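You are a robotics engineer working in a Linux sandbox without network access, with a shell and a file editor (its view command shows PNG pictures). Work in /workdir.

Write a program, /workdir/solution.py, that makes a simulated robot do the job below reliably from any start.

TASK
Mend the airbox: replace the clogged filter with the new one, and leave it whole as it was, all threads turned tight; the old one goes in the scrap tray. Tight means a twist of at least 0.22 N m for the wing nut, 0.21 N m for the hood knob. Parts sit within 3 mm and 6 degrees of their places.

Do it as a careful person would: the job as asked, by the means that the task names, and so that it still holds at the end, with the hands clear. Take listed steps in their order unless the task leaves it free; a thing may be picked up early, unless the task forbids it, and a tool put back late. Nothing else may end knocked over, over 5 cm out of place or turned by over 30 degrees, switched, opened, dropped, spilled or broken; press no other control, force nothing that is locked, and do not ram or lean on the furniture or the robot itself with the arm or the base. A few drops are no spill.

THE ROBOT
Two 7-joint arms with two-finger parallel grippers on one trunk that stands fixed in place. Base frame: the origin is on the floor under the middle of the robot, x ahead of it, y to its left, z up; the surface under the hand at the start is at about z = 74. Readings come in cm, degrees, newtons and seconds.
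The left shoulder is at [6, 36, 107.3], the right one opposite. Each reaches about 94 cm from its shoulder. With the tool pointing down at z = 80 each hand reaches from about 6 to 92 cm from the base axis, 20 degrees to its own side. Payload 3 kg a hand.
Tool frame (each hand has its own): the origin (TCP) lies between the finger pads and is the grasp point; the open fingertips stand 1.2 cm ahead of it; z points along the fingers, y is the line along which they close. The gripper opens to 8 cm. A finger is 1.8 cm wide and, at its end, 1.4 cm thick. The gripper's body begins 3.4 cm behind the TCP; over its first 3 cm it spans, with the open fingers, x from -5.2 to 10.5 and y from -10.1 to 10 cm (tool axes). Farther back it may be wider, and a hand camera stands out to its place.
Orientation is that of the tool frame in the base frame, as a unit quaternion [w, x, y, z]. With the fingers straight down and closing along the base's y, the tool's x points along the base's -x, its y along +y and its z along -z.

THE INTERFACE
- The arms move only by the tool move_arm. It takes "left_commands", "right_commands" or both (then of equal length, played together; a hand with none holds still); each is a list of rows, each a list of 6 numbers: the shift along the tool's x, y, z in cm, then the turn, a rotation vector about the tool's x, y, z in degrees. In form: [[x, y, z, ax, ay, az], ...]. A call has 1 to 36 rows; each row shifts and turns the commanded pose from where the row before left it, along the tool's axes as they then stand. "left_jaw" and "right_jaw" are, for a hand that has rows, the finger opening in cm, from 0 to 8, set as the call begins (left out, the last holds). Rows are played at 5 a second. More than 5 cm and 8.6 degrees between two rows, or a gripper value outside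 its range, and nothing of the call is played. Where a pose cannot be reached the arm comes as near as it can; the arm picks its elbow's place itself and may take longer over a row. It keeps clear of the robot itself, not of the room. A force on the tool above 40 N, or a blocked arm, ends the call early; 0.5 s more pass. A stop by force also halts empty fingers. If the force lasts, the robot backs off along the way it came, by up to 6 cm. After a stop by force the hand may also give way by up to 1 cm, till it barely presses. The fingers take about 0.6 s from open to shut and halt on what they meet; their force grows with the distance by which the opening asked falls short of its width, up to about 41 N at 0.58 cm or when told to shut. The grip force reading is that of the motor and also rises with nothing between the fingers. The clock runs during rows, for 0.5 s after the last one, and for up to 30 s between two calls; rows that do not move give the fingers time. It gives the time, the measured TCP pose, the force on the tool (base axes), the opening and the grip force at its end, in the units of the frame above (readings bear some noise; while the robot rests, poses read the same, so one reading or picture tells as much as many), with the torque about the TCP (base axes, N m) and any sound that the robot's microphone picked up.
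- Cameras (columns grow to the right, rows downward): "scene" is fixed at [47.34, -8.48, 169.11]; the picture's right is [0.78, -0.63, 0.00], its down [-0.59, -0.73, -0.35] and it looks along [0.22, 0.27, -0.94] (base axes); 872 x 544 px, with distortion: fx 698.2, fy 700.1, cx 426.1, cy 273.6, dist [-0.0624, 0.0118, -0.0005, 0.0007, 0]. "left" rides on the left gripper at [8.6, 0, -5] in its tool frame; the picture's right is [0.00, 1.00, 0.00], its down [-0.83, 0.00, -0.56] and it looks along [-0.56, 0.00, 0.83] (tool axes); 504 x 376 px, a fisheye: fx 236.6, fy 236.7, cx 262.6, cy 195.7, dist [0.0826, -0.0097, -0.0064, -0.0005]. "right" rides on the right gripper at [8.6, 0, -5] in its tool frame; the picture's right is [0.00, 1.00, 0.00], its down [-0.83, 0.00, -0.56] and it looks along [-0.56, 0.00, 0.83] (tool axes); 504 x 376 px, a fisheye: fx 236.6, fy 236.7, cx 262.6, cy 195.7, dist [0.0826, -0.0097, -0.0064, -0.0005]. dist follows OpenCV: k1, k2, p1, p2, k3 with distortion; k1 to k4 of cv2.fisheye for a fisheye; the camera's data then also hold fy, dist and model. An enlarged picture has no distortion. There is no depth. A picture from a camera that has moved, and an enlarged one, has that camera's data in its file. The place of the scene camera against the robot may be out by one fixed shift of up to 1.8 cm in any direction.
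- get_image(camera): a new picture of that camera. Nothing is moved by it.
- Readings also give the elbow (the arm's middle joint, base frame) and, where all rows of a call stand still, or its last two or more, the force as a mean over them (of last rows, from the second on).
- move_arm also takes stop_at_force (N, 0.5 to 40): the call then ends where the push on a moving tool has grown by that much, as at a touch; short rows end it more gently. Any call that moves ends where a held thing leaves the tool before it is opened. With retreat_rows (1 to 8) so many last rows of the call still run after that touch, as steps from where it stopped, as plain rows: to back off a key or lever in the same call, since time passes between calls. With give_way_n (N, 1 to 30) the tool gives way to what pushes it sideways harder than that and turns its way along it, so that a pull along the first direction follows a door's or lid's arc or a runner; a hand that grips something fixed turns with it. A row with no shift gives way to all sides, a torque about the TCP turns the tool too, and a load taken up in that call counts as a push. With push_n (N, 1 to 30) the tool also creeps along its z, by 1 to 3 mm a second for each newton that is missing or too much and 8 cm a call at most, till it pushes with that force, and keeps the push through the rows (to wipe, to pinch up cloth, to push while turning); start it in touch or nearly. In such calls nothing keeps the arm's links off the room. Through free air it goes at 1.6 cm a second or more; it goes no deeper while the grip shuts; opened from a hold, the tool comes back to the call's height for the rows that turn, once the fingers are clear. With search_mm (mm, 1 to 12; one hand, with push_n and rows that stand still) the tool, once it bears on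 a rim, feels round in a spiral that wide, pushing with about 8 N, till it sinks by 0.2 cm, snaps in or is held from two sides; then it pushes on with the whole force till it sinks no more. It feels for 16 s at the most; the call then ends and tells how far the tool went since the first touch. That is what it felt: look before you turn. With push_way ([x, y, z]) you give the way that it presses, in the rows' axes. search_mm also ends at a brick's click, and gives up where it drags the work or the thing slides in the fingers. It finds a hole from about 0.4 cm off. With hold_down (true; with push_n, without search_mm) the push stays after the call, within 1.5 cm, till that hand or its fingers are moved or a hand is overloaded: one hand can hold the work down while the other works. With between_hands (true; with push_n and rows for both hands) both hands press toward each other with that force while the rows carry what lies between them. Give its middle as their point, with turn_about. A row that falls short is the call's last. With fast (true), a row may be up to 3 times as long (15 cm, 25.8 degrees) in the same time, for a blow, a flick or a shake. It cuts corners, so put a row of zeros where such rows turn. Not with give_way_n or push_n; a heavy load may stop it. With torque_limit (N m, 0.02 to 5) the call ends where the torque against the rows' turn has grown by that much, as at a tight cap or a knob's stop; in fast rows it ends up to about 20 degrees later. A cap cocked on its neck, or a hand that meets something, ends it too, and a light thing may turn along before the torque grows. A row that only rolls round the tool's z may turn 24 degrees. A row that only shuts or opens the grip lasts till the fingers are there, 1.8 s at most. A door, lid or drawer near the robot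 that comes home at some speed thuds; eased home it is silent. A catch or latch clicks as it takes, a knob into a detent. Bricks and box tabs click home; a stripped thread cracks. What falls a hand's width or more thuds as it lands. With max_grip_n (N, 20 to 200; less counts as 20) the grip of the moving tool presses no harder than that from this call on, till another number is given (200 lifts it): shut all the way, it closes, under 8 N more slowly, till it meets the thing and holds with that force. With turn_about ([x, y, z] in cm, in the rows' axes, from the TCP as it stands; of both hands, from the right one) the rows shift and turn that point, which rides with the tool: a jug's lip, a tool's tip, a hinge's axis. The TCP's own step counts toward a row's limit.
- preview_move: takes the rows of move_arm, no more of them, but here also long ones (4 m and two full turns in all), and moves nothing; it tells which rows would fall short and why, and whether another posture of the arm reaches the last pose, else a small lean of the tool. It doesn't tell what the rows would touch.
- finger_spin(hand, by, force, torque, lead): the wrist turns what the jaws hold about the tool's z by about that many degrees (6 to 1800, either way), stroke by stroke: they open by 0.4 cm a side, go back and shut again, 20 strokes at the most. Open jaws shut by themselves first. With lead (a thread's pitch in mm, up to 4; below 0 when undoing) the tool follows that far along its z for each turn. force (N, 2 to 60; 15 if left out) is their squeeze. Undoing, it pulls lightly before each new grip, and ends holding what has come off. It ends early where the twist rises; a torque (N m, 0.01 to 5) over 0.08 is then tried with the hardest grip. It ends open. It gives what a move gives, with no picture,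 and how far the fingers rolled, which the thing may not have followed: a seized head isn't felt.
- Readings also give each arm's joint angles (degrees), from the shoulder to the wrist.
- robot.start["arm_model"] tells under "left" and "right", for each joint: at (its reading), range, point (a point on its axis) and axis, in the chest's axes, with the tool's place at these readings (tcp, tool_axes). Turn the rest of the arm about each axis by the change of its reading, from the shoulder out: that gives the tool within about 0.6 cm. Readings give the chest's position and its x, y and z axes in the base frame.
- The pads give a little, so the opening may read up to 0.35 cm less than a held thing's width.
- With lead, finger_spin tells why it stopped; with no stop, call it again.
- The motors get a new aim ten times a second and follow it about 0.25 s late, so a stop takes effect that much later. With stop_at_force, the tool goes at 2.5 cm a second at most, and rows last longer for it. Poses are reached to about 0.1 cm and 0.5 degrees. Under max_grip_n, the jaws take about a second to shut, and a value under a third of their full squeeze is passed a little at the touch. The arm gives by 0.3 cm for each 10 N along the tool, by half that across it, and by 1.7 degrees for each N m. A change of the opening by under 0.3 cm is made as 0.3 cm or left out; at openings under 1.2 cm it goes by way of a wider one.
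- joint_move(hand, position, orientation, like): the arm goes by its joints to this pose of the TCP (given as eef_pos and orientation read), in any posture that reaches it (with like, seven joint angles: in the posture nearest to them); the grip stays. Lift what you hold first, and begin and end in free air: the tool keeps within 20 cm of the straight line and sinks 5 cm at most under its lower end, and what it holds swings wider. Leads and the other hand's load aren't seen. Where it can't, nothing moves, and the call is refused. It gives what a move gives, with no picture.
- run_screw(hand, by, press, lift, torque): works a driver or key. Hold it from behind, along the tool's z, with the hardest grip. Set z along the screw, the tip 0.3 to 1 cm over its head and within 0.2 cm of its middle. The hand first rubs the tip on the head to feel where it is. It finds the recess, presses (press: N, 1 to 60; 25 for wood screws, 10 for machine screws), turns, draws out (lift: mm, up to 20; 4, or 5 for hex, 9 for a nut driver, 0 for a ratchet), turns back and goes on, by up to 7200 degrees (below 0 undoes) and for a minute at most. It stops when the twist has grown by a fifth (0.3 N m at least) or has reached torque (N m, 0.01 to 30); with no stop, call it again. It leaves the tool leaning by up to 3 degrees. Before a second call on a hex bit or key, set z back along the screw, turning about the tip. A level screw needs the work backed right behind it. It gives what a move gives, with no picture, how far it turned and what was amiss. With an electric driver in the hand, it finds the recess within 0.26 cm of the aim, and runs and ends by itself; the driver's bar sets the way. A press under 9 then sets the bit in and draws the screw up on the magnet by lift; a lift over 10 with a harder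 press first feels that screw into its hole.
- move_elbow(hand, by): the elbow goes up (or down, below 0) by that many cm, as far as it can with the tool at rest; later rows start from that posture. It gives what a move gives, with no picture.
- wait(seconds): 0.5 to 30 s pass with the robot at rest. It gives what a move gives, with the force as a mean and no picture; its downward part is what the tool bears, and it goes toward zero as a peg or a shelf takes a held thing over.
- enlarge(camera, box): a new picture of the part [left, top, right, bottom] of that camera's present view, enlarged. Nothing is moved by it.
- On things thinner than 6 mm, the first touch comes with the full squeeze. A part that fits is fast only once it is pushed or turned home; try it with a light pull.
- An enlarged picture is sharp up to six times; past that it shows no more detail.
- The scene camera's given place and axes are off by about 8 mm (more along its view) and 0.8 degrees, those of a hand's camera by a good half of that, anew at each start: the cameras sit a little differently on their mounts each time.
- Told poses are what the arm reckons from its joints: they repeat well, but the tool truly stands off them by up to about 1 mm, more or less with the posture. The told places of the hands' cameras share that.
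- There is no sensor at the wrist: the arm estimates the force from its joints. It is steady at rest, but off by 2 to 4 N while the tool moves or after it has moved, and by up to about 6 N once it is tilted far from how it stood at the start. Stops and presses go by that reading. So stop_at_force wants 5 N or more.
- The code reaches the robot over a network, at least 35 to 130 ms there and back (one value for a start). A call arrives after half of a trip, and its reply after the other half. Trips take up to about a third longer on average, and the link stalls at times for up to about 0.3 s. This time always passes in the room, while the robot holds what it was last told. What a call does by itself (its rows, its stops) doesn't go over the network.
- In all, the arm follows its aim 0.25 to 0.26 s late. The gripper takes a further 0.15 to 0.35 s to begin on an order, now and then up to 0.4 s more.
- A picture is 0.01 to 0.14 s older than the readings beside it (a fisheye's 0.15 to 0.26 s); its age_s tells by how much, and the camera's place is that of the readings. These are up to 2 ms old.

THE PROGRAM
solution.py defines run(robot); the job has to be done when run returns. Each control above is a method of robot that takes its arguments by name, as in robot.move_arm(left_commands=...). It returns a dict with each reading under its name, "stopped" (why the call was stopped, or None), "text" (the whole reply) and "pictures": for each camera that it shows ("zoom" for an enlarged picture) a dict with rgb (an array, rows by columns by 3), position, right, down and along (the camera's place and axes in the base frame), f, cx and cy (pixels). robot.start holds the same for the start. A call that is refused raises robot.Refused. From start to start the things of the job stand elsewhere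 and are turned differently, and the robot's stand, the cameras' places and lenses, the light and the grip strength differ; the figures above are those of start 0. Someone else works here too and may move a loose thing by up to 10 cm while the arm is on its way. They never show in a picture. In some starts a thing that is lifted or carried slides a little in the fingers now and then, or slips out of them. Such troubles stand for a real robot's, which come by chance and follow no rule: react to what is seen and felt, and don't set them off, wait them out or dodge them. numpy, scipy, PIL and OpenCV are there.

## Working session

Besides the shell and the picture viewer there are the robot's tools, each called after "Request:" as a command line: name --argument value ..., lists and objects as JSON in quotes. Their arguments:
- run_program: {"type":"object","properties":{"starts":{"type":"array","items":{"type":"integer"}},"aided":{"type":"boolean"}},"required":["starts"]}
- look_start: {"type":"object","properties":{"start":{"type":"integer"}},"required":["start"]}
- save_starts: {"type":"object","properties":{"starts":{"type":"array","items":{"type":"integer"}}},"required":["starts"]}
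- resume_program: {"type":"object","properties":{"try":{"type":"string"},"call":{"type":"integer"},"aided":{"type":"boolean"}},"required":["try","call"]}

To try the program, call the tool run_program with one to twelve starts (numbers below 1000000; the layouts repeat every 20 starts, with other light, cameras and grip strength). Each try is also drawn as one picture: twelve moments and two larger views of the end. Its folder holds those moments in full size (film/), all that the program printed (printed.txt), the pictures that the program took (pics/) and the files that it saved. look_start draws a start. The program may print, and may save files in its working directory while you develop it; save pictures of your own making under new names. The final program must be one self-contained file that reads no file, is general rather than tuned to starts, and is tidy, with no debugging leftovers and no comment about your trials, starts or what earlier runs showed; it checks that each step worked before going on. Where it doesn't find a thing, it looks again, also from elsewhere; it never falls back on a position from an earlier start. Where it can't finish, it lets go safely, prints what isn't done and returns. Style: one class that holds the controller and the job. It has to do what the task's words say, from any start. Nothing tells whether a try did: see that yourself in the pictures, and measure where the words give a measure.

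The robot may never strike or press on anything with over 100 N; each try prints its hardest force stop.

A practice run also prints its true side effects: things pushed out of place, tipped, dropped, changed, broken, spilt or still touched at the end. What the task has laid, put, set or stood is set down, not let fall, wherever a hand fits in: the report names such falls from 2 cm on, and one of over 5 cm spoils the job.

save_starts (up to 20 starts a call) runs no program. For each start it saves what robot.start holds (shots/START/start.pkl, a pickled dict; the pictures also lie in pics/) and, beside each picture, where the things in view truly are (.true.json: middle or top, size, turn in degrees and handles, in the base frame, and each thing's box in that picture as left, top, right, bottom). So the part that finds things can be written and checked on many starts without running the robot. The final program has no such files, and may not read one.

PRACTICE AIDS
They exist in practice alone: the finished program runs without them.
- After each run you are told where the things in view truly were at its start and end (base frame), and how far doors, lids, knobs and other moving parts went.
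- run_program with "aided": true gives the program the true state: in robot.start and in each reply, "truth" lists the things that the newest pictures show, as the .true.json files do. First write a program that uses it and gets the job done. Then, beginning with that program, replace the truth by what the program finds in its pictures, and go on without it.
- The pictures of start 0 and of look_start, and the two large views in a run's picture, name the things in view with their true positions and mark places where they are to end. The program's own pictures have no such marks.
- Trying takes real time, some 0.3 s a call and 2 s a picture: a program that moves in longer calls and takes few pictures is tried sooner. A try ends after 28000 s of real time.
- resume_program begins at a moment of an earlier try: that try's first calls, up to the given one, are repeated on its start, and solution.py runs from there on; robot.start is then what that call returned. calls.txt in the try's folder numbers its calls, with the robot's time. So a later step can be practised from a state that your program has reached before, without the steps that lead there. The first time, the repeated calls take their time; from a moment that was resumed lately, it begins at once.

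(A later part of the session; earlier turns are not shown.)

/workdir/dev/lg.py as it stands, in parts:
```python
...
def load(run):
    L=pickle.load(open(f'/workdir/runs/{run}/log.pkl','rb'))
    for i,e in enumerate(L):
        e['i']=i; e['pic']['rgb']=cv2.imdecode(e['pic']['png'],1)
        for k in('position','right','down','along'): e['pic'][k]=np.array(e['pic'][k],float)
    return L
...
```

View /workdir/start0/pics/000_scene.png

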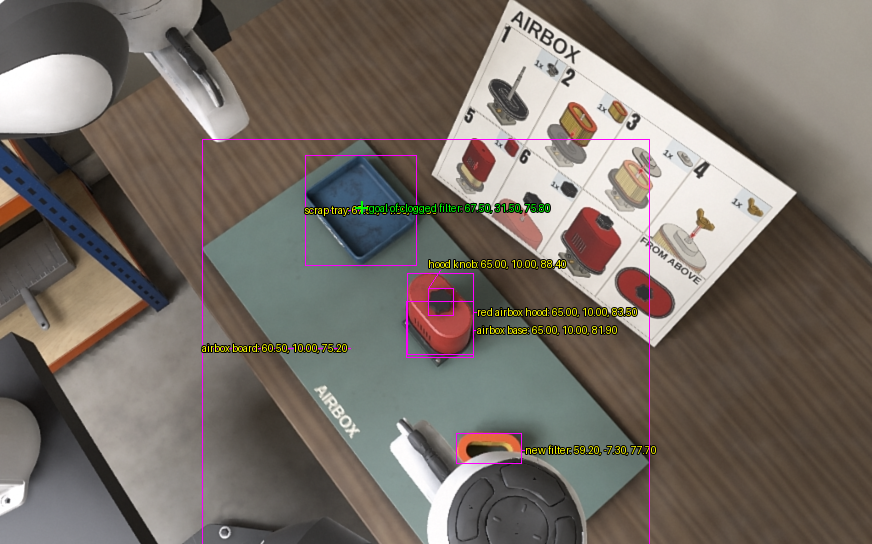

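```bash
cd /workdir; python3 dev/lg.py 020_start16; echo; python3 dev/lg.py 020_start7; echo; cat runs/020_start16/printed.txt | head -80; cat shots/0/pics/*scene.true.json | head -c 3500
```

```text
0 scene | 1 top | 2 whole | 10 pre hood knob | 11 gripped hood knob | 12 lift0 knob | 13 lift1 knob | 14 held hood knob | 15 board hood knob | 21 hood only | 25 pre red airbox hood | 26 gripped red airbox hood | 27 held red airbox hood | 28 board red airbox hood | 32 open | 36 open near | 40 pre wing nut | 41 gripped wing nut | 42 lift0 nut | 43 lift1 nut | 44 held wing nut | 45 board wing nut | 51 pre filter retaining plate | 52 gripped filter retaining plate | 53 held filter retaining plate | 54 board filter retaining plate | 60 filter on | 64 pre clogged filter | 65 gripped clogged filter | 66 held clogged filter | 67 tray clogged filter | 71 bare | 75 board new filter | 79 pre new filter | 80 gripped new filter | 81 held new filter | 82 probe new filter | 87 new on | 91 pre filter retaining plate | 92 gripped filter retaining plate | 93 held filter retaining plate | 94 probe filter retaining plate | 98 pre wing nut | 99 gripped wing nut | 100 held wing nut | 101 probe wing nut | 107 pre red airbox hood | 108 gripped red airbox hood | 109 held red airbox hood | 110 probe red airbox hood | 116 pre hood knob | 117 gripped hood knob | 118 held hood knob | 119 probe hood knob | 
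0 scene | 1 top | 2 whole | 10 pre hood knob | 11 gripped hood knob | 12 lift0 knob | 13 lift1 knob | 14 held hood knob | 15 board hood knob | 21 hood only | 25 pre red airbox hood | 26 gripped red airbox hood | 27 held red airbox hood | 28 board red airbox hood | 32 open | 36 open near | 40 pre wing nut | 41 gripped wing nut | 42 lift0 nut | 43 lift1 nut | 44 held wing nut | 45 board wing nut | 51 pre filter retaining plate | 52 gripped filter retaining plate | 53 held filter retaining plate | 54 board filter retaining plate | 60 filter on | 64 pre clogged filter | 65 gripped clogged filter | 66 held clogged filter | 67 tray clogged filter | 71 bare | 75 board new filter | 79 pre new filter | 80 gripped new filter | 81 held new filter | 82 drop | 
  settle [[0.06, 0.05, 0.07], [-0.05, -0.01, 0.07], [-0.05, -0.01, 0.07], [-0.05, -0.01, 0.07]]
pick hood knob [-0.08  0.06 -0.04] 3.01 38.6
unscrewed hood knob [88.0, 89.8]
carry hood knob (array([-0.06, -0.14, -0.01]), 1) (array([ 0.11,  0.12, -0.02]), 0) None
put hood knob 76.62
  settle [[0.05, 0.02, 0.02], [-0.06, 0.06, 0.05], [-0.03, -0.03, 0.01], [0.1, 0.02, 0.02]]
pick red airbox hood [ 0.04  0.02 -0.04] 5.77 38.9
carry red airbox hood (array([-0.03,  0.05,  2.17]), 0) (array([0.13, 0.09, 2.15]), 1) None
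put red airbox hood 81.52
nut yaw -90.0
w0 0.0
  settle [[0.13, 0.06, 0.01], [0.06, -0.09, 0.01], [-0.09, 0.06, 0.03], [0.05, -0.03, 0.04]]
pick wing nut [ 0.01 -0.07 -0.03] 3.29 38.7
unscrewed wing nut [86.0, 87.5]
carry wing nut (array([-0.29, -0.12,  0.46]), 0) (array([-0.  ,  0.12,  0.5 ]), 0) None
put wing nut 76.64
  settle [[0.0, 0.0, -0.05]]
pick filter retaining plate [ 0.02  0.   -0.04] 1.89 39.5
carry filter retaining plate (array([-0.03,  0.11,  1.52]), 0) (array([0.1 , 0.11, 1.56]), 0) None
put filter retaining plate 77.73
  settle [[-0.06, 0.1, -0.07], [-0.03, 0.02, 0.05], [-0.04, 0.03, 0.03], [0.09, -0.03, -0.0]]
pick clogged filter [ 0.06 -0.05  0.  ] 4.34 39.4
carry clogged filter (array([-0.32, -0.02,  1.69]), 0) (array([-0.24,  0.03,  1.66]), 0) None
put clogged filter 79.49
  settle [[-0.05, 0.04, 0.06], [-0.06, 0.08, 0.04], [0.09, -0.04, 0.04], [-0.03, -0.01, 0.04]]
pick new filter [ 0.04  0.01 -0.11] 4.34 39.0
carry new filter (array([-0.39,  0.  ,  1.61]), 0) (array([-0.4 ,  0.13,  1.64]), 1) None
probe new filter [0.45, 0] err [0.03 0.01] [0.07 0.  ] z 83.79 part (array([65. , -0.3, 82.5]), -90.0) 80.2 base (array([64.9,  0.1, 81.9]), -90.0) 0 rel (array([-0.45,  0.07,  1.63]), 0) True
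probe new filter [0.3, 0] err [ 0.02 -0.01] [0.04 0.03] z 83.23 part (array([65. , -0.1, 81.9]), -90.0) 79.6 base (array([65. ,  0. , 81.9]), -90.0) 0 rel (array([-0.44,  0.03,  1.68]), 0) True
probe new filter [0, 0.3] err [-0.08 -0.05] [-0.06  0.05] z 83.8 part (array([64.6,  0.2, 82.5]), -90.0) 80.1 base (array([65. ,  0. , 81.9]), -90.0) 0 rel (array([-0.45,  0.04,  1.64]), 1) True
probe new filter [0, 0.2] err [0.01 0.04] [-0.03 -0.02] z 83.63 part (array([64.7,  0.1, 82.3]), -90.0) 80.0 base (array([64.9,  0.1, 81.9]), -90.0) 0 rel (array([-0.4 ,  0.07,  1.65]), 1) True
probe new filter [0, 0] err [ 0.   -0.03] [-0.01  0.04] z 83.23 part (array([64.9,  0.2, 81.9]), -90.0) 79.6 base (array([64.9,  0.1, 81.9]), -90.0) 0 rel (array([-0.43,  0.09,  1.67]), 0) True
  settle [[-0.06, -0.02, 0.09], [-0.04, 0.01, 0.08], [0.04, 0.05, 0.07], [0.0, -0.02, 0.07]]
pick filter retaining plate [ 0.01  0.02 -0.07] 1.93 38.7
carry filter retaining plate (array([0.02, 0.08, 1.35]), 1) (array([-0.13,  0.1 ,  1.32]), 1) None
probe filter retaining plate [0.45, 0] err [-0.07  0.02] [-0.06  0.07] z 90.13 part (array([64.9, -0.3, 88.8]), -90.0) 88.0 base (array([64.9,  0.1, 81.9]), -90.0) 0 rel (array([-0.11,  0.04,  1.33]), 1) True
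probe filter retaining plate [0.3, 0] err [-0.02  0.  ] [0.03 0.02] z 87.94 part (array([65. , -0.2, 86.6]), -90.0) 85.8 base (array([64.9,  0. , 81.9]), -90.0) 0 rel (array([-0.11,  0.03,  1.34]), 1) True
probe filter retaining plate [0, 0.3] err [0.   0.02] [-0.03  0.04] z 90.12 part (array([64.6,  0.2, 88.8]), -90.0) 88.0 base (array([65. ,  0. , 81.9]), -90.0) 0 rel (array([-0.2 ,  0.07,  1.32]), 1) True
probe filter retaining plate [0, 0] err [-0.09 -0.01] [-0.05 -0.02] z 85.95 part (array([64.9,  0.1, 84.6]), -90.0) 83.8 base (array([64.9,  0.1, 81.9]), -90.0) 0 rel (array([-0.15,  0.05,  1.35]), 1) True
  settle [[0.05, 0.0, 0.09], [0.03, 0.03, 0.1], [-0.06, 0.02, 0.07], [0.06, -0.06, 0.08]]
pick wing nut [ 0.05  0.   -0.11] 3.29 38.5
carry wing nut (array([0.04, 0.09, 0.6 ]), 1) (array([-0.14, -0.06,  0.62]), 1) None
probe wing nut [0.45, 0] err [0.05 0.04] [0.09 0.  ] z 89.75 part (array([65.5,  0.1, 89.1]), -90.0) 88.3 base (array([64.9,  0.1, 81.9]), -90.0) 0 rel (array([-0.08, -0.06,  0.65]), 3) True
probe wing nut [0.3, 0] err [0.02 0.01] [0.   0.05] z 89.64 part (array([65.2,  0.2, 89. ]), -90.0) 88.2 base (array([64.9,  0.1, 81.9]), -90.0) 0 rel (array([-0.14, -0.11,  0.64]), 3) True
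probe wing nut [0.2, 0] err [0.02 0.  ] [-0.05  0.02] z 87.29 part (array([65.1,  0.1, 86.7]), -90.0) 85.9 base (array([65.1,  0.1, 81.9]), -90.0) 1 rel (array([-0.09, -0.04,  0.59]), 1) True
probe wing nut [0, 0.3] err [-0.02  0.  ] [-0.03  0.03] z 88.45 part (array([64.9, -0.2, 87.9]), -90.0) 87.1 base (array([65. , -0.2, 82.8]), -90.0) 3 rel (array([-0.11, -0.03,  0.55]), 1) True
probe wing nut [0, 0.2] err [ 0.03 -0.02] [0.02 0.02] z 88.11 part (array([65. , -0.1, 87.5]), -90.0) 86.7 base (array([65. , -0.4, 82.7]), -90.0) 4 rel (array([-0.06, -0.04,  0.61]), 1) True
probe wing nut [0, 0] err [-0.01 -0.02] [0.02 0.09] z 90.33 part (array([65. ,  0.2, 89.7]), -90.0) 89.0 base (array([65. ,  0.4, 82.3]), -90.0) 12 rel (array([-0.06, -0.07,  0.63]), 1) True
nut {'name': 'wing nut', 'centre': [54.5, -7.6, 76.0], 'size': [3.4, 1.5, 1.5], 'yaw': 126.0, 'tilt': 132, 'foot_top_z': [74.9, 77.0]}
  settle [[0.1, 0.16, 0.12], [-0.05, -0.02, 0.15], [-0.05, -0.02, 0.15], [0.05, 0.0, 0.14]]
pick red airbox hood [-0.06 -0.03 -0.15] 5.77 39.4
carry red airbox hood (array([-0.06,  0.05,  1.95]), 0) (array([-0.2 ,  0.08,  2.04]), 0) None
probe red airbox hood [0.45, 0] err [-0.02  0.01] [0.03 0.03] z 87.18 part (array([65. ,  0.1, 85.3]), -90.0) 80.9 base (array([65. ,  0.6, 82.4]), -90.0) 9 rel (array([-0.36,  0.11,  1.88]), 5) True
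probe red airbox hood [0.3, 0] err [-0.02 -0.02] [ 0.02 -0.01] z 87.16 part (array([65. ,  0.3, 85.2]), -90.0) 80.8 base (array([64.9,  0.7, 82.4]), -90.0) 8 rel (array([-0.44,  0.09,  1.96]), 6) True
probe red airbox hood [0.2, 0] err [ 0.   -0.02] [ 0.05 -0.08] z 87.28 part (array([65.1,  0.3, 85.3]), -90.0) 80.9 base (array([65. ,  0.7, 82.4]), -90.0) 10 rel (array([-0.39,  0.04,  1.98]), 6) True
probe red airbox hood [0, 0.3] err [ 0.04 -0.02] [0.05 0.  ] z 87.22 part (array([64.8,  0.6, 85.3]), -90.0) 80.9 base (array([65. ,  0.8, 82.3]), -90.0) 11 rel (array([-0.42,  0.02,  1.92]), 6) True
probe red airbox hood [0, 0.2] err [0.   0.01] [0.04 0.  ] z 87.22 part (array([64.8,  0.6, 85.3]), -90.0) 80.9 base (array([65. ,  1. , 82.3]), -90.0) 11 rel (array([-0.41,  0.12,  1.92]), 6) True
probe red airbox hood [0, 0] err [-0.04 -0.01] [-0.03  0.12] z 87.16 part (array([65. ,  0.6, 85.2]), -90.0) 80.8 base (array([65. ,  1.1, 82.3]), -90.0) 10 rel (array([-0.32,  0.05,  1.96]), 5) True
  settle [[0.01, 0.09, -0.0], [-0.03, 0.0, 0.02], [0.01, 0.0, 0.01]]
pick hood knob [ 0.    0.   -0.03] 2.97 38.4
carry hood knob (array([-0.01,  0.1 ,  0.52]), 0) (array([-0.18,  0.01,  0.61]), 0) None
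probe hood knob [0.45, 0] err [-0.02  0.01] [ 0.06 -0.05] z 90.37 part (array([65. ,  0.5, 89.9]), 38.0) 89.0 base (array([65. ,  1. , 82.3]), -90.0) 10 rel (array([-0.19,  0.07,  0.47]), 0) True
probe hood knob [0.3, 0] err [0.04 0.03] [0.01 0.03] z 90.41 part (array([65. ,  0.7, 89.9]), 38.0) 89.0 base (array([65. ,  1. , 82.3]), -90.0) 10 rel (array([-0.16,  0.02,  0.51]), 0) True
probe hood knob [0.2, 0] err [0.   0.03] [0.02 0.05] z 90.39 part (array([65. ,  0.8, 89.9]), 38.0) 89.0 base (array([65. ,  1. , 82.3]), -90.0) 10 rel (array([-0.14,  0.03,  0.49]), 1) True
probe hood knob [0, 0.3] err [-0.01 -0.05] [ 0.01 -0.02] z 90.4 part (array([64.6,  1. , 89.9]), 38.0) 89.0 base (array([65. ,  1. , 82.3]), -90.0) 10 rel (array([-0.21,  0.12,  0.5 ]), 0) True
probe hood knob [0, 0.2] err [0.   0.02] [0.02 0.05] z 90.41 part (array([64.7,  1. , 89.9]), 38.0) 89.0 base (array([65. ,  1. , 82.3]), -90.0) 10 rel (array([-0.14,  0.13,  0.51]), 0) True
probe hood knob [0.1, 0] err [-0.03 -0.06] [-0.01 -0.04] z 90.41 part (array([64.9,  0.9, 89.9]), 38.0) 89.0 base (array([65. ,  1. , 82.3]), -90.0) 10 rel (array([-0.23,  0.1 ,  0.51]), 1) True
probe hood knob [0, 0] err [ 0.08 -0.02] [ 0.08 -0.01] z 90.42 part (array([65. ,  1. , 89.9]), 38.0) 89.0 base (array([65. ,  1. , 82.3]), -90.0) 10 rel (array([-0.2 ,  0.09,  0.52]), 0) True
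{"time_s": 0.0, "things": [{"name": "new filter", "centre": [59.2, -7.3, 77.7], "size": [8.2, 4.4, 4.6], "yaw": -41.0, "tilt": 0, "foot_top_z": [75.4, 80.0], "box": [456, 433, 521, 463]}, {"name": "red airbox hood", "centre": [65.0, 10.0, 83.5], "size": [9.8, 5.8, 7.9], "yaw": -90.0, "tilt": 0, "foot_top_z": [79.6, 87.5], "box": [407, 273, 473, 354]}, {"name": "hood knob", "centre": [65.0, 10.0, 88.4], "size": [3.1, 3.1, 1.8], "yaw": -90.0, "tilt": 0, "foot_top_z": [87.5, 89.3], "box": [428, 288, 453, 315]}, {"name": "scrap tray", "top": [67.5, 31.5, 75.8], "size": [12.8, 9.8], "yaw": -90.0}, {"name": "airbox base", "centre": [65.0, 10.0, 81.9], "size": [10.7, 6.7, 13.0], "yaw": -90.0, "tilt": 0, "foot_top_z": [75.4, 88.4], "box": [406, 301, 473, 357]}, {"name": "airbox board", "centre": [60.5, 10.0, 75.2], "size": [64.0, 30.0, 2.4], "yaw": -90.0, "tilt": 0, "foot_top_z": [74.0, 76.4], "box": [202, 139, 649, 552]}, {"name": "scrap tray", "centre": [67.5, 31.5, 76.8], "size": [14.0, 11.0, 2.8], "yaw": -90.0, "tilt": 0, "foot_top_z": [75.4, 78.2], "box": [305, 155, 416, 265]}]}
```

```bash
cd /workdir; python3 dev/lg.py 020_start16 5 330 1 3 7 11 14 15 19 22 26 27 29 33 37 41 44 45 49 52 53 55 61 65 66 68 72
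```

```text
(no output)
```

View /tmp/m.png

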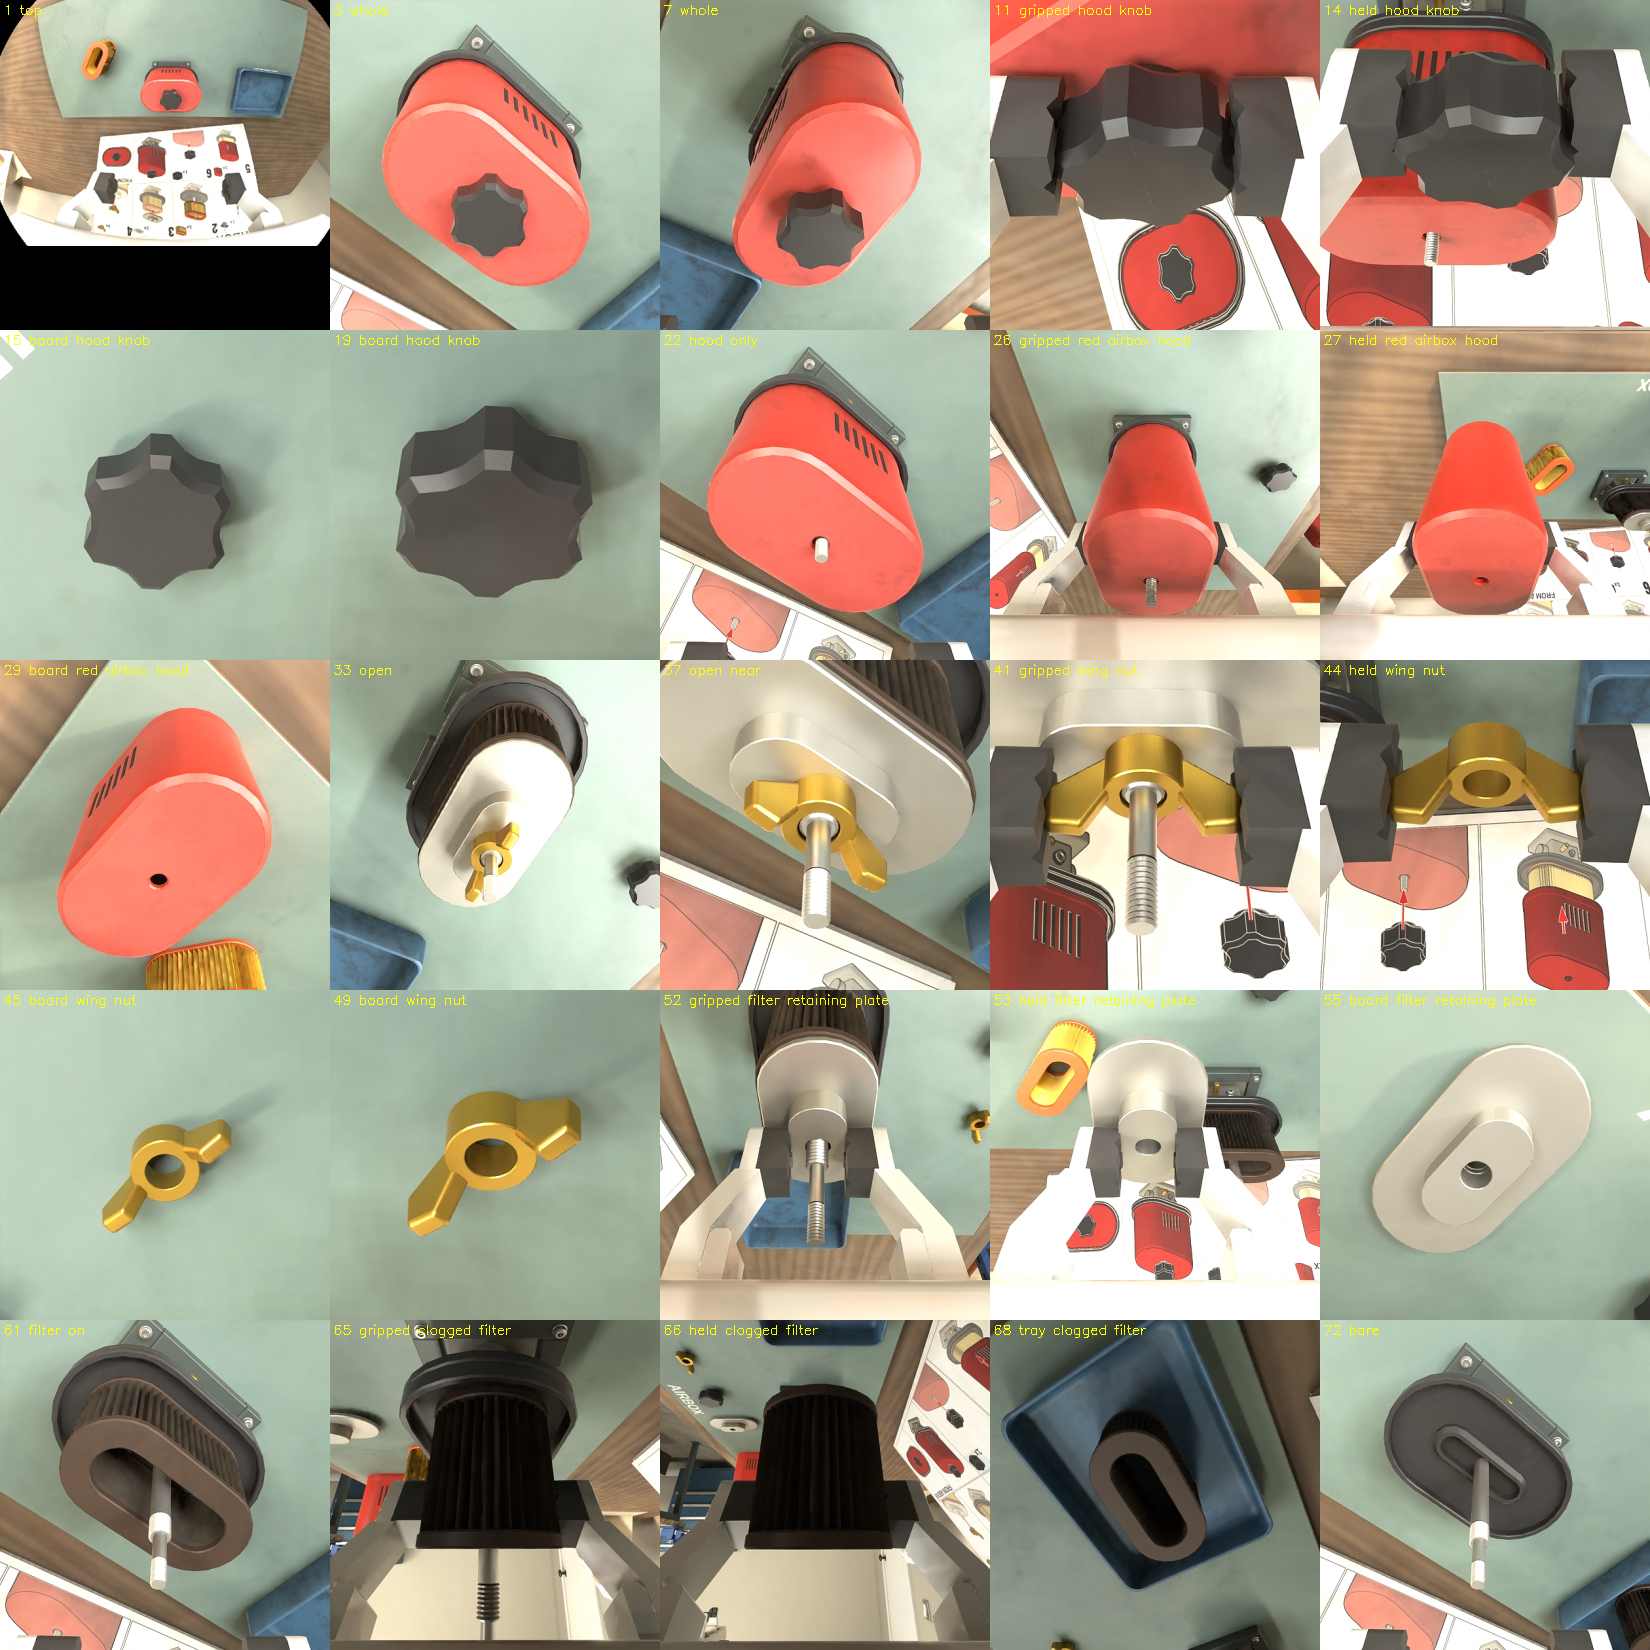

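```bash
cd /workdir; for r in runs/0{12,13,14,15,16,17,18,19,21,22,23}*; do echo == $r; tail -n 14 $r/printed.txt | cut -c1-200; done 2>/dev/null | head -190
```

```text
== runs/012_start5
54.8 0.16 3.25 nut -28.0 plate -91.0 base -91.0  
52.5 0.11 3.22 nut -28.0 plate -91.0 base -91.0  
50.6 0.07 3.22 nut -28.0 plate -91.0 base -91.0  
48.3 -0.01 3.2 nut -28.0 plate -91.0 base -91.0  
46.4 -0.08 3.2 nut -28.0 plate -91.0 base -91.0  
44.0 -0.17 3.2 nut -28.0 plate -91.0 base -91.0  
42.2 -0.17 3.17 nut -28.0 plate -91.0 base -91.0  
40.2 -0.23 3.12 nut -28.0 plate -91.0 base -91.0  
37.9 -0.24 3.04 nut -26.0 plate -89.0 base -89.0  
36.0 -0.26 2.99 nut -26.0 plate -89.0 base -89.0  
34.0 -0.22 2.91 nut -26.0 plate -89.0 base -89.0  
31.8 -0.31 2.83 nut -25.0 plate -89.0 base -89.0  
29.9 -0.37 2.78 nut -25.0 plate -89.0 base -89.0  
28.0 -0.3 1.35 nut 5.0 plate -89.0 base -89.0  
== runs/013_start5
80.2 0.4 1.35 nut -72.0 plate -91.0 base -91.0 0  
77.1 0.87 1.38 nut -73.0 plate -91.0 base -91.0 0  
73.2 1.05 1.38 nut -77.0 plate -91.0 base -91.0 0  
69.0 1.05 1.4 nut -81.0 plate -91.0 base -91.0 0  
65.1 1.03 1.4 nut -84.0 plate -91.0 base -91.0 0  
61.1 0.94 1.4 nut -88.0 plate -91.0 base -91.0 0  
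57.5 1.02 1.43 nut -91.0 plate -91.0 base -91.0 0  
53.3 0.97 1.43 nut -95.0 plate -91.0 base -91.0 0  
49.5 0.95 1.43 nut -99.0 plate -91.0 base -91.0 0  
45.4 1.11 1.43 nut -103.0 plate -91.0 base -91.0 0  
41.7 1.14 1.46 nut -107.0 plate -91.0 base -91.0 0  
37.7 1.24 1.46 nut -110.0 plate -91.0 base -91.0 0  
33.7 1.27 1.48 nut -114.0 plate -91.0 base -91.0 0  
29.7 1.22 1.51 nut -117.0 plate -91.0 base -91.0 0  
== runs/014_start5
on 84.0 Tz 0.58 1.4 nut -66.0 [60.0, -10.0, 86.1] plate -92.0 base -91.0 0  
on 64.3 Tz 1.02 1.43 nut -85.0 [60.0, -10.0, 86.1] plate -92.0 base -91.0 0  
on 44.8 Tz 1.25 1.43 nut -103.0 [60.0, -10.0, 86.1] plate -92.0 base -91.0 0  
on 25.1 Tz 1.2 1.56 nut -121.0 [60.0, -10.0, 86.1] plate -92.0 base -91.0 0  
jaw 5 [60.0, -10.02, 86.77] yaw 22.60 z [0.001 0.006] F [0.1, 0.6, 1.2] T [-0.18, -0.22, -0.17] w 4.97 g 0.1 j7 13.5  
roll 36.40210644957308 [60.04, -10.0, 86.8] yaw 59.49 z [0.002 0.001] F [1.0, -0.2, -0.2] T [-0.04, 0.02, 0.09] w 4.97 g 0.1 j7 -19.3  
go [ 60.  -10.   86.8] [60.04, -10.0, 86.78] yaw 58.67 z [0.001 0.003] F [-0.8, 0.0, -0.1] T [-0.11, -0.15, 0.09] w 4.97 g 0.0 j7 -18.6  
jaw 0 [60.02, -9.99, 86.79] yaw 58.67 z [0.001 0.003] F [-1.5, 0.7, -0.4] T [-0.19, -0.2, 0.09] w 1.4 g 36.8 j7 -18.6  
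on 39.0 Tz 0.03 1.33 nut -121.0 [60.0, -10.0, 86.1] plate -92.0 base -91.0 0  
on 21.2 Tz 1.26 1.61 nut -124.0 [60.0, -10.0, 86.1] plate -92.0 base -91.0 0  
on 1.3 Tz 1.51 1.74 nut -141.0 [60.0, -10.0, 86.1] plate -92.0 base -91.0 0  
on -18.3 Tz 1.65 1.9 nut -157.0 [60.0, -10.0, 86.1] plate -92.0 base -91.0 0  
on -37.8 Tz 1.85 2.08 nut -174.0 [60.0, -10.0, 86.1] plate -92.0 base -91.0 0  
jaw 5 [60.0, -10.1, 86.79] yaw -41.47 z [0. 0.] F [-0.4, -1.6, -0.5] T [-0.05, -0.19, -0.04] w 4.97 g 0.0 j7 72.3  
== runs/015_start5
go [ 60 -10  93] [60.02, -9.92, 93.04] yaw -39.88 z [0.001 0.008] F [-0.8, 0.8, -2.5] T [-0.1, -0.19, 0.08] w 4.97 g 0.0 j7 69.0  
go [48 -2 93] [47.98, -2.08, 93.01] yaw 92.11 z [-0.001 -0.004] F [-0.7, -0.2, 0.5] T [-0.01, -0.21, -0.01] w 7.98 g 0.0 j7 -45.1  
go [48.  -2.  81.6] [48.09, -1.94, 84.21] yaw 91.94 z [-0.001 -0.004] F [0.1, -0.1, 0.2] T [0.19, -0.21, -0.06] w 7.98 g 0.0 j7 -37.0 stopped in row 3 (right hand): the force on the tool passed its li
Traceback (most recent call last):
  File "solution.py", line 68, in run
    d.go(h,[bx,by,93],-40); d.go(h,[48,-2,93],92,jaw=8); d.go(h,[48,-2,81.6],92); d.jaw(h,0)
                                                         ~~~~^^^^^^^^^^^^^^^^^^^
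  File "solution.py", line 49, in go
    raise RuntimeError('short')
RuntimeError: short
== runs/016_start5
go [ 60 -10  94] [59.97, -9.97, 93.98] yaw 90.16 z [0.006 0.003] F [0.9, -0.7, -1.2] T [0.06, -0.01, 0.05] w 7.96 g 0.0 j7 -55.3  
go [ 47.8 -13.   94. ] [47.78, -13.13, 94.05] yaw 90.16 z [ 0. -0.] F [-0.8, 1.6, -0.6] T [0.01, -0.18, 0.0] w 4.97 g 0.0 j7 -61.9  
go [ 47.8 -13.   78. ] [47.87, -12.89, 79.9] yaw 89.84 z [ 0.006 -0.003] F [-1.1, -0.2, 0.4] T [0.16, -0.09, 0.17] w 4.97 g 0.0 j7 -42.8 stopped in row 5 (right hand): the force on the tool passed its
Traceback (most recent call last):
  File "solution.py", line 78, in run
    d.jaw(h,8); d.go(h,[bx,by,94],90); d.go(h,[47.8,-13,94],90,jaw=5); d.go(h,[47.8,-13,78],90); d.go(h,[47.8,-13,76.85],90); d.jaw(h,0)
                                                                       ~~~~^^^^^^^^^^^^^^^^^^^^
  File "solution.py", line 49, in go
    raise RuntimeError('short')
RuntimeError: short
== runs/017_start5
    red airbox hood [60.0, -10.1, 83.5] -90.0 tilt 0 [79.6, 87.5]
    hood knob [47.8, -13.0, 76.3] -98.0 tilt 0 [75.4, 77.2]
go [ 60.  -10.1  88. ] [60.3, -9.74, 88.89] yaw 90.64 z [0.025 0.014] F [0.7, 8.1, 15.9] T [0.0, -0.86, 0.09] w 7.98 g 1.0 j7 -53.2  
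Traceback (most recent call last):
  File "solution.py", line 72, in run
    d.go(h,[x,y,88],w,jaw=8); d.take(robot.get_image(camera=h)); d.show_truth('hood')
    ~~~~^^^^^^^^^^^^^^^^^^^^
  File "solution.py", line 49, in go
    raise RuntimeError('short')
RuntimeError: short
== runs/018_start5
go [ 60 -10  91] [60.01, -9.97, 91.01] yaw 200.04 z [ 0.003 -0.004] F [-0.6, -0.2, 0.5] T [-0.09, 0.0, 0.12] w 2.91 g 34.4 j7 -152.7  
go [ 60.  -10.   90.5] [60.0, -9.97, 90.46] yaw 200.04 z [0.001 0.004] F [1.0, -0.3, 1.3] T [0.05, 0.11, 0.08] w 2.91 g 33.9 j7 -152.6  
    hood knob [60.0, -10.0, 89.9] 80.0 tilt 0 [89.0, 90.8]
go [ 60 -10  89] [60.06, -9.96, 89.47] yaw 200.04 z [0.004 0.003] F [0.7, 1.8, 0.8] T [-0.05, 0.16, 0.01] w 2.91 g 34.0 j7 -152.0 stopped in row 9 (right hand): the force on the tool changed by as muc
set 200.0 z 89.47 Tz 0.01 2.91 knob 81.0 [88.0, 89.8] 0 hood -90.0 base -91.0 0 stopped in row 9 (right hand): the force on the to 
stroke -39.4 z 89.42 Tz 0.06 2.89 knob -158.0 [87.9, 89.7] 0 hood -90.0 base -91.0 0  
stroke -40.5 z 89.38 Tz -0.01 3.02 knob -39.0 [87.9, 89.7] 1 hood -90.0 base -91.0 1  
stroke -40.5 z 89.26 Tz 0.03 2.94 knob 81.0 [87.8, 89.6] 0 hood -90.0 base -91.0 0  
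stroke -40.3 z 89.25 Tz -0.17 2.89 knob -158.0 [87.8, 89.7] 1 hood -90.0 base -91.0 1  
stroke -40.2 z 89.26 Tz -0.03 3.02 knob -38.0 [87.7, 89.5] 0 hood -90.0 base -91.0 0  
stroke -40.1 z 89.19 Tz 0.15 2.94 knob 81.0 [87.7, 89.5] 0 hood -90.0 base -91.0 0  
stroke -40.6 z 89.1 Tz 0.09 2.81 knob -154.0 [87.6, 89.4] 0 hood -90.0 base -90.0 0  
stroke -40.7 z 88.98 Tz 0.14 2.99 knob -34.0 [87.5, 89.4] 0 hood -90.0 base -90.0 0  
stroke -39.9 z 89.0 Tz 0.18 2.96 knob 85.0 [87.5, 89.3] 0 hood -90.0 base -90.0 0  
== runs/019_start5
on 20.6 z 88.98 Tz 0.62 2.94 37.0 knob 6.0 87.5 0 hood -91.0 base -91.0 0  
on -0.0 z 88.99 Tz 0.25 2.99 37.2 knob 6.0 87.5 0 hood -91.0 base -91.0 0  
on -18.9 z 88.99 Tz 0.87 2.83 36.7 knob 6.0 87.5 0 hood -91.0 base -91.0 0  
on 180.5 z 88.84 Tz 0.19 3.02 37.4 knob 6.0 87.5 0 hood -91.0 base -91.0 0  
on 161.1 z 88.88 Tz 0.77 2.83 36.9 knob 6.0 87.5 0 hood -91.0 base -91.0 0  
on 140.5 z 88.87 Tz 0.45 3.02 36.6 knob 5.0 87.5 0 hood -91.0 base -91.0 0  
on 119.6 z 88.86 Tz -0.11 2.83 36.9 knob 5.0 87.5 0 hood -91.0 base -91.0 0  
on 100.6 z 88.85 Tz 0.52 3.02 36.3 knob 5.0 87.5 0 hood -91.0 base -91.0 0  
on 79.6 z 88.84 Tz 0.16 2.91 37.1 knob 5.0 87.5 0 hood -91.0 base -91.0 0  
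on 60.9 z 88.85 Tz 0.66 2.96 37.1 knob 5.0 87.5 0 hood -91.0 base -91.0 0  
on 39.8 z 88.85 Tz 0.3 2.99 36.3 knob 4.0 87.5 0 hood -91.0 base -91.0 0  
on 20.9 z 88.86 Tz 0.49 2.91 36.8 knob 4.0 87.5 0 hood -91.0 base -91.0 0  
on -0.0 z 88.86 Tz 0.31 3.02 37.0 knob 4.0 87.5 0 hood -91.0 base -91.0 0  
on -18.9 z 88.85 Tz 0.66 2.81 37.1 knob 4.0 87.5 0 hood -91.0 base -91.0 0  
== runs/021_start5
axis 2 0.02 [0.0, 0.0, 0.0, 0.9, 0.9, 0.9, 0.9, 0.9, 2.2, 2.2] [0.4, -0.6, 0.1]
axis 2 -0.02 [0.0, 0.0, -1.2, -1.1, -1.1, -1.1, -1.1, -2.3, -2.2, -2.2] [0.1, -0.7, -0.1]
desc [[-0.4, -0.6, 0.2], [-0.1, 0.0], [-0.4, 0.2], [-0.3, 0.1], [-0.2, 0.1], [0.1, 0.1]]
desc [[-0.1, -0.6, -0.4], [0.0, -0.4], [0.5, -0.2], [0.4, -0.3], [0.3, -0.4], [0.3, -0.3]]
desc [[-0.1, -0.9, 0.8], [0.2, -0.7], [0.0, -0.5], [0.0, -0.6], [0.1, -0.6], [0.1, -0.5]]
desc [[-0.5, -0.4, 1.6], [-0.3, -0.4], [-0.0, -0.5], [-0.0, -0.1], [0.2, -0.3], [0.3, -0.3]]
desc [[-0.5, -0.3, 2.4], [-0.3, -0.4], [-0.2, -0.2], [-0.2, -0.2], [-0.1, -0.3], [-0.3, -0.1]]
desc [[-0.3, -0.5, 2.2], [-0.6, -0.2], [-0.3, -0.3], [-0.2, -0.1], [-0.1, -0.0], [-0.1, 0.1]]
half [[-0.6, -0.6], [0.5, -0.1], [0.4, -0.1], [0.4, -0.1], [-0.6, -0.6], [-0.2, 0.8]]
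half [[0.4, -0.5], [-0.0, 0.1], [-0.0, 0.1], [-0.0, 0.1], [-0.0, 0.1], [-0.0, 0.1]]
half [[-0.5, -1.0], [0.1, 0.2], [0.2, 0.1], [0.2, 0.1], [0.2, 0.1], [0.2, 0.1]]
half [[-0.2, -0.6], [-0.3, -0.9], [0.3, 0.3], [-0.5, 0.0], [-0.4, -0.1], [0.7, -0.6]]
half [[0.3, -0.6], [0.2, -0.7], [-0.5, 0.3], [-0.5, 0.2], [0.3, -0.7], [0.2, -0.7]]
half [[-1.0, -0.7], [0.5, -0.4], [0.5, -0.4], [0.5, -0.4], [-0.1, 0.6], [-0.1, 0.5]]
== runs/022_start5
  File "solution.py", line 84, in run
    d.move(h,[60,-10,88.95],-40,jaw=5); d.move(h); print('at knob',e())
    ~~~~~~^^^^^^^^^^^^^^^^^^^^^^^^^^^^
  File "solution.py", line 45, in move
    s.take(s.robot.move_arm(**{h+'_commands':rows},**kw))
           ~~~~~~~~~~~~~~~~^^^^^^^^^^^^^^^^^^^^^^^^^^^^^
    return self._answer()
           ~~~~~~~~~~~~^^
Refused: row 1 steps farther than a row can; nothing moved
== runs/023_start5
[0, 0, 0, 0, 0, 0.044] 35 [ 59.99 -10.02 100.01] [ 0.    0.   -2.52]
[0, 0, 0, 0, 0, 0.014] 35 [ 59.99 -10.02 100.01] [ 0.    0.   -2.98]
[0, 0, 0, 0, 0, 0.014] 35 [ 59.99 -10.02 100.01] [ 0.    0.   -3.44]
[0, 0, -0.05, 0, 0, -20] 1 [ 60.01 -10.05 100.11] [ 0.    0.   16.55]
[0, 0, -0.1, 0, 0, 20] 1 [ 60.01 -10.05 100.21] [ 0.    0.   -3.67]
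[0, 0, -0.3, 0, 0, -20] row 1 steps farther than a row can; nothing moved
[0, 0, -1, 0, 0, 20] row 1 steps farther than a row can; nothing moved
[0.01, 0, 0, 0, 0, -20] 1 [ 60.02 -10.06 100.19] [ 0.    0.   16.55]
[0.05, 0, 0, 0, 0, 20] 1 [ 60.02 -10.06 100.19] [ 0.    0.   -3.55]
[0.3, 0, 0, 0, 0, -20] row 1 steps farther than a row can; nothing moved
[0, 0, 0, 0.1, 0, 20] 1 [ 60.02 -10.08 100.18] [  0.     0.   -23.65]
[0, 0, 0, 0.5, 0, -20] 1 [ 60.02 -10.07 100.21] [-0.46 -0.11 -3.44]
dict_keys(['stopped', 'text', 'right hand would fall short', 'truth', 'pictures']) right hand would fall short: row 1, 2 (row 1: the arm is stretched; short by 18.5 cm and 0.0 degrees; another posture
dict_keys(['stopped', 'text', 'every row is in reach', 'truth', 'pictures']) every row is in reach
```

```bash
cd /workdir; python3 - <<'E'
import pickle, numpy as np
for s in (0,3,7,104,111):
    d=pickle.load(open(f'shots/{s}/start.pkl','rb'))
    print(s,[k for k in d.keys()] if s==0 else '', d['chest position'], d['left_eef_pos'], d['right_eef_pos'],d['right_orientation'])
    if s==0:
        print(d['arm_model']['right'])
        print({k:v for k,v in d['pictures']['right'].items() if k!='rgb'})
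        print({k:v for k,v in d['pictures']['scene'].items() if k!='rgb'})
E
cat dev/e15.py dev/e16.py
```

```text
0 ['stopped', 'text', 't', 'left_eef_pos', 'left_orientation', 'left_wrist_force', 'left_torque', 'left_grip_width', 'left_grip_force', 'left_joint angles', 'left_elbow', 'right_eef_pos', 'right_orientation', 'right_wrist_force', 'right_torque', 'right_grip_width', 'right_grip_force', 'right_joint angles', 'right_elbow', 'chest position', 'chest axes', 'pictures', 'arm_model'] [0.01, -0.01, 107.3] [54.02, 35.73, 114.47] [50.21, -12.6, 105.94] [0.0, 0.0, 1.0, 0.0]
{'at': [21.55, -7.33, 6.16, 128.83, 0.93, 58.46, 27.18], 'range': [[-164.0, 164.0], [-99.0, 99.0], [-164.0, 164.0], [6.0, 174.0], [-164.0, 164.0], [-33.0, 179.0], [-209.0, 119.0]], 'point': [[6.0, -36.0, 0.0], [6.0, -36.0, 0.0], [2.25, -37.48, 31.34], [9.49, -33.67, 32.39], [42.39, -16.63, 19.33], [42.39, -16.63, 19.33], [50.21, -12.61, 8.63]], 'axis': [[0.0, 0.0, 1.0], [-0.3672, 0.9301, 0.0], [-0.1187, -0.0469, 0.9918], [-0.4641, 0.8857, -0.0137], [0.7582, 0.3893, -0.523], [-0.4566, 0.8897, 0.0002], [-0.0001, 0.0002, -1.0]], 'slides': [False, False, False, False, False, False, False], 'tcp': [50.21, -12.61, -1.37], 'tool_axes': [[-1.0, 0.0002, 0.0001], [0.0002, 1.0, 0.0002], [-0.0001, 0.0002, -1.0]]}
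{'position': array([ 41.63, -12.63, 110.94]), 'right': array([ 1.e-04,  1.e+00, -1.e-03]), 'down': array([8.266e-01, 5.000e-04, 5.627e-01]), 'along': array([ 0.5627, -0.001 , -0.8266]), 'f': 236.6, 'cx': 262.6, 'cy': 195.7, 'fy': 236.7, 'dist': array([ 0.0826, -0.0097, -0.0064, -0.0005]), 'model': 'fisheye', 'age_s': 0.206}
{'position': array([ 47.34,  -8.48, 169.11]), 'right': array([ 0.7803, -0.6254,  0.    ]), 'down': array([-0.5869, -0.7322, -0.3456]), 'along': array([ 0.2162,  0.2697, -0.9384]), 'f': 698.2, 'cx': 426.1, 'cy': 273.6, 'fy': 700.1, 'dist': array([-0.0624,  0.0118, -0.0005,  0.0007,  0.    ]), 'model': 'radial', 'age_s': 0.042}
3  [0.0, 0.01, 107.32] [51.31, 32.56, 106.55] [60.27, -13.23, 109.65] [0.0, 0.0, 1.0, 0.0]
7  [0.0, -0.0, 107.29] [54.4, 15.35, 110.38] [50.92, -28.53, 106.58] [0.0, 0.0, 1.0, 0.0]
104  [0.01, -0.01, 107.3] [55.25, 35.43, 107.01] [49.5, -19.69, 114.25] [0.0, 0.0, 1.0, 0.0]
111  [-0.01, -0.01, 107.31] [53.52, 21.36, 105.57] [56.88, -33.87, 112.39] [0.0, 0.0, 1.0, 0.0]
def run(robot):
    d=Dev(robot); h='right'
    d.move('left',[40,45,108])
    def e(): return np.round((d.pose(h)[0]-d.h[h].p)*10,1).tolist()
    def a(): return np.round(Rotation.from_matrix(d.pose(h)[1]@d.h[h].R.T).as_rotvec(degrees=True),1).tolist()
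    d.move(h,[60,-5,100],90); print('arr',e(),a())
    for i in range(3): d.move(h); print('zero',e())
    d.take(robot.wait(seconds=3)); print('wait',e())
    for ax in range(3):
        for s in (0.02,-0.02):
            p0=d.pose(h)[0]; out=[]
            for i in range(10):
                d.move(h,d.h[h].p+np.eye(3)[ax]*s); out.append(round((d.pose(h)[0]-p0)[ax]*10,1))
            print('axis',ax,s,[float(v) for v in out],e())
    rng=np.random.default_rng(0)
    for k in range(6):
        q=np.array([60,-5,100])+rng.uniform(-5,5,3)*[1,1,0]
        d.move(h,q); o=[e()]
        for i in range(5): d.move(h,d.h[h].p-[0,0,.4],step=.2); o.append(e()[:2])
        print('desc',o)
    for k in range(6):
        q=np.array([60,-5,100])+rng.uniform(-5,5,3)*[1,1,0]
        d.move(h,q); o=[]
        for i in range(6):
            er=q-d.pose(h)[0]; o.append(np.round(-er[:2]*10,1).tolist()); d.move(h,d.h[h].p+[er[0]*.5,er[1]*.5,0])
        print('half',o)
def run(robot):
    d=Dev(robot); h='right'
    d.move('left',[40,45,108]); d.move(h,[60,-10,100],0); d.move(h)
    def go(row,n):
        try: d.take(robot.move_arm(right_commands=[row]*n+[[0]*6]))
        except robot.Refused as x: print(row,x); return
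        p,R=d.pose(h); print(row,n,p,Rotation.from_matrix(R@tool_axes([0,0,0]).T).as_rotvec(degrees=True))
    go([0]*6,1)
    go([0,0,-.014,0,0,0],35); go([0,0,-.014,0,0,0],35); go([0,0,.01,0,0,0],35); go([0,0,.01,0,0,0],35)
    go([0,0,0,0,0,.14],35); go([0,0,0,0,0,-.1],35); go([0,0,0,0,0,.044],35); go([0,0,0,0,0,.014],35);go([0,0,0,0,0,.014],35)
    for row in ([0,0,-.05,0,0,-20],[0,0,-.1,0,0,20],[0,0,-.3,0,0,-20],[0,0,-1,0,0,20],[.01,0,0,0,0,-20],[.05,0,0,0,0,20],[.3,0,0,0,0,-20],[0,0,0,.1,0,20],[0,0,0,.5,0,-20]): go(row,1)
    r=robot.preview_move(right_commands=[[-40,0,0,0,0,0],[40,0,0,0,0,0]]); print(r.keys(), r['text'])
    r=robot.preview_move(right_commands=[[-4,0,0,0,0,0]]); print(r.keys(), r['text'])
```

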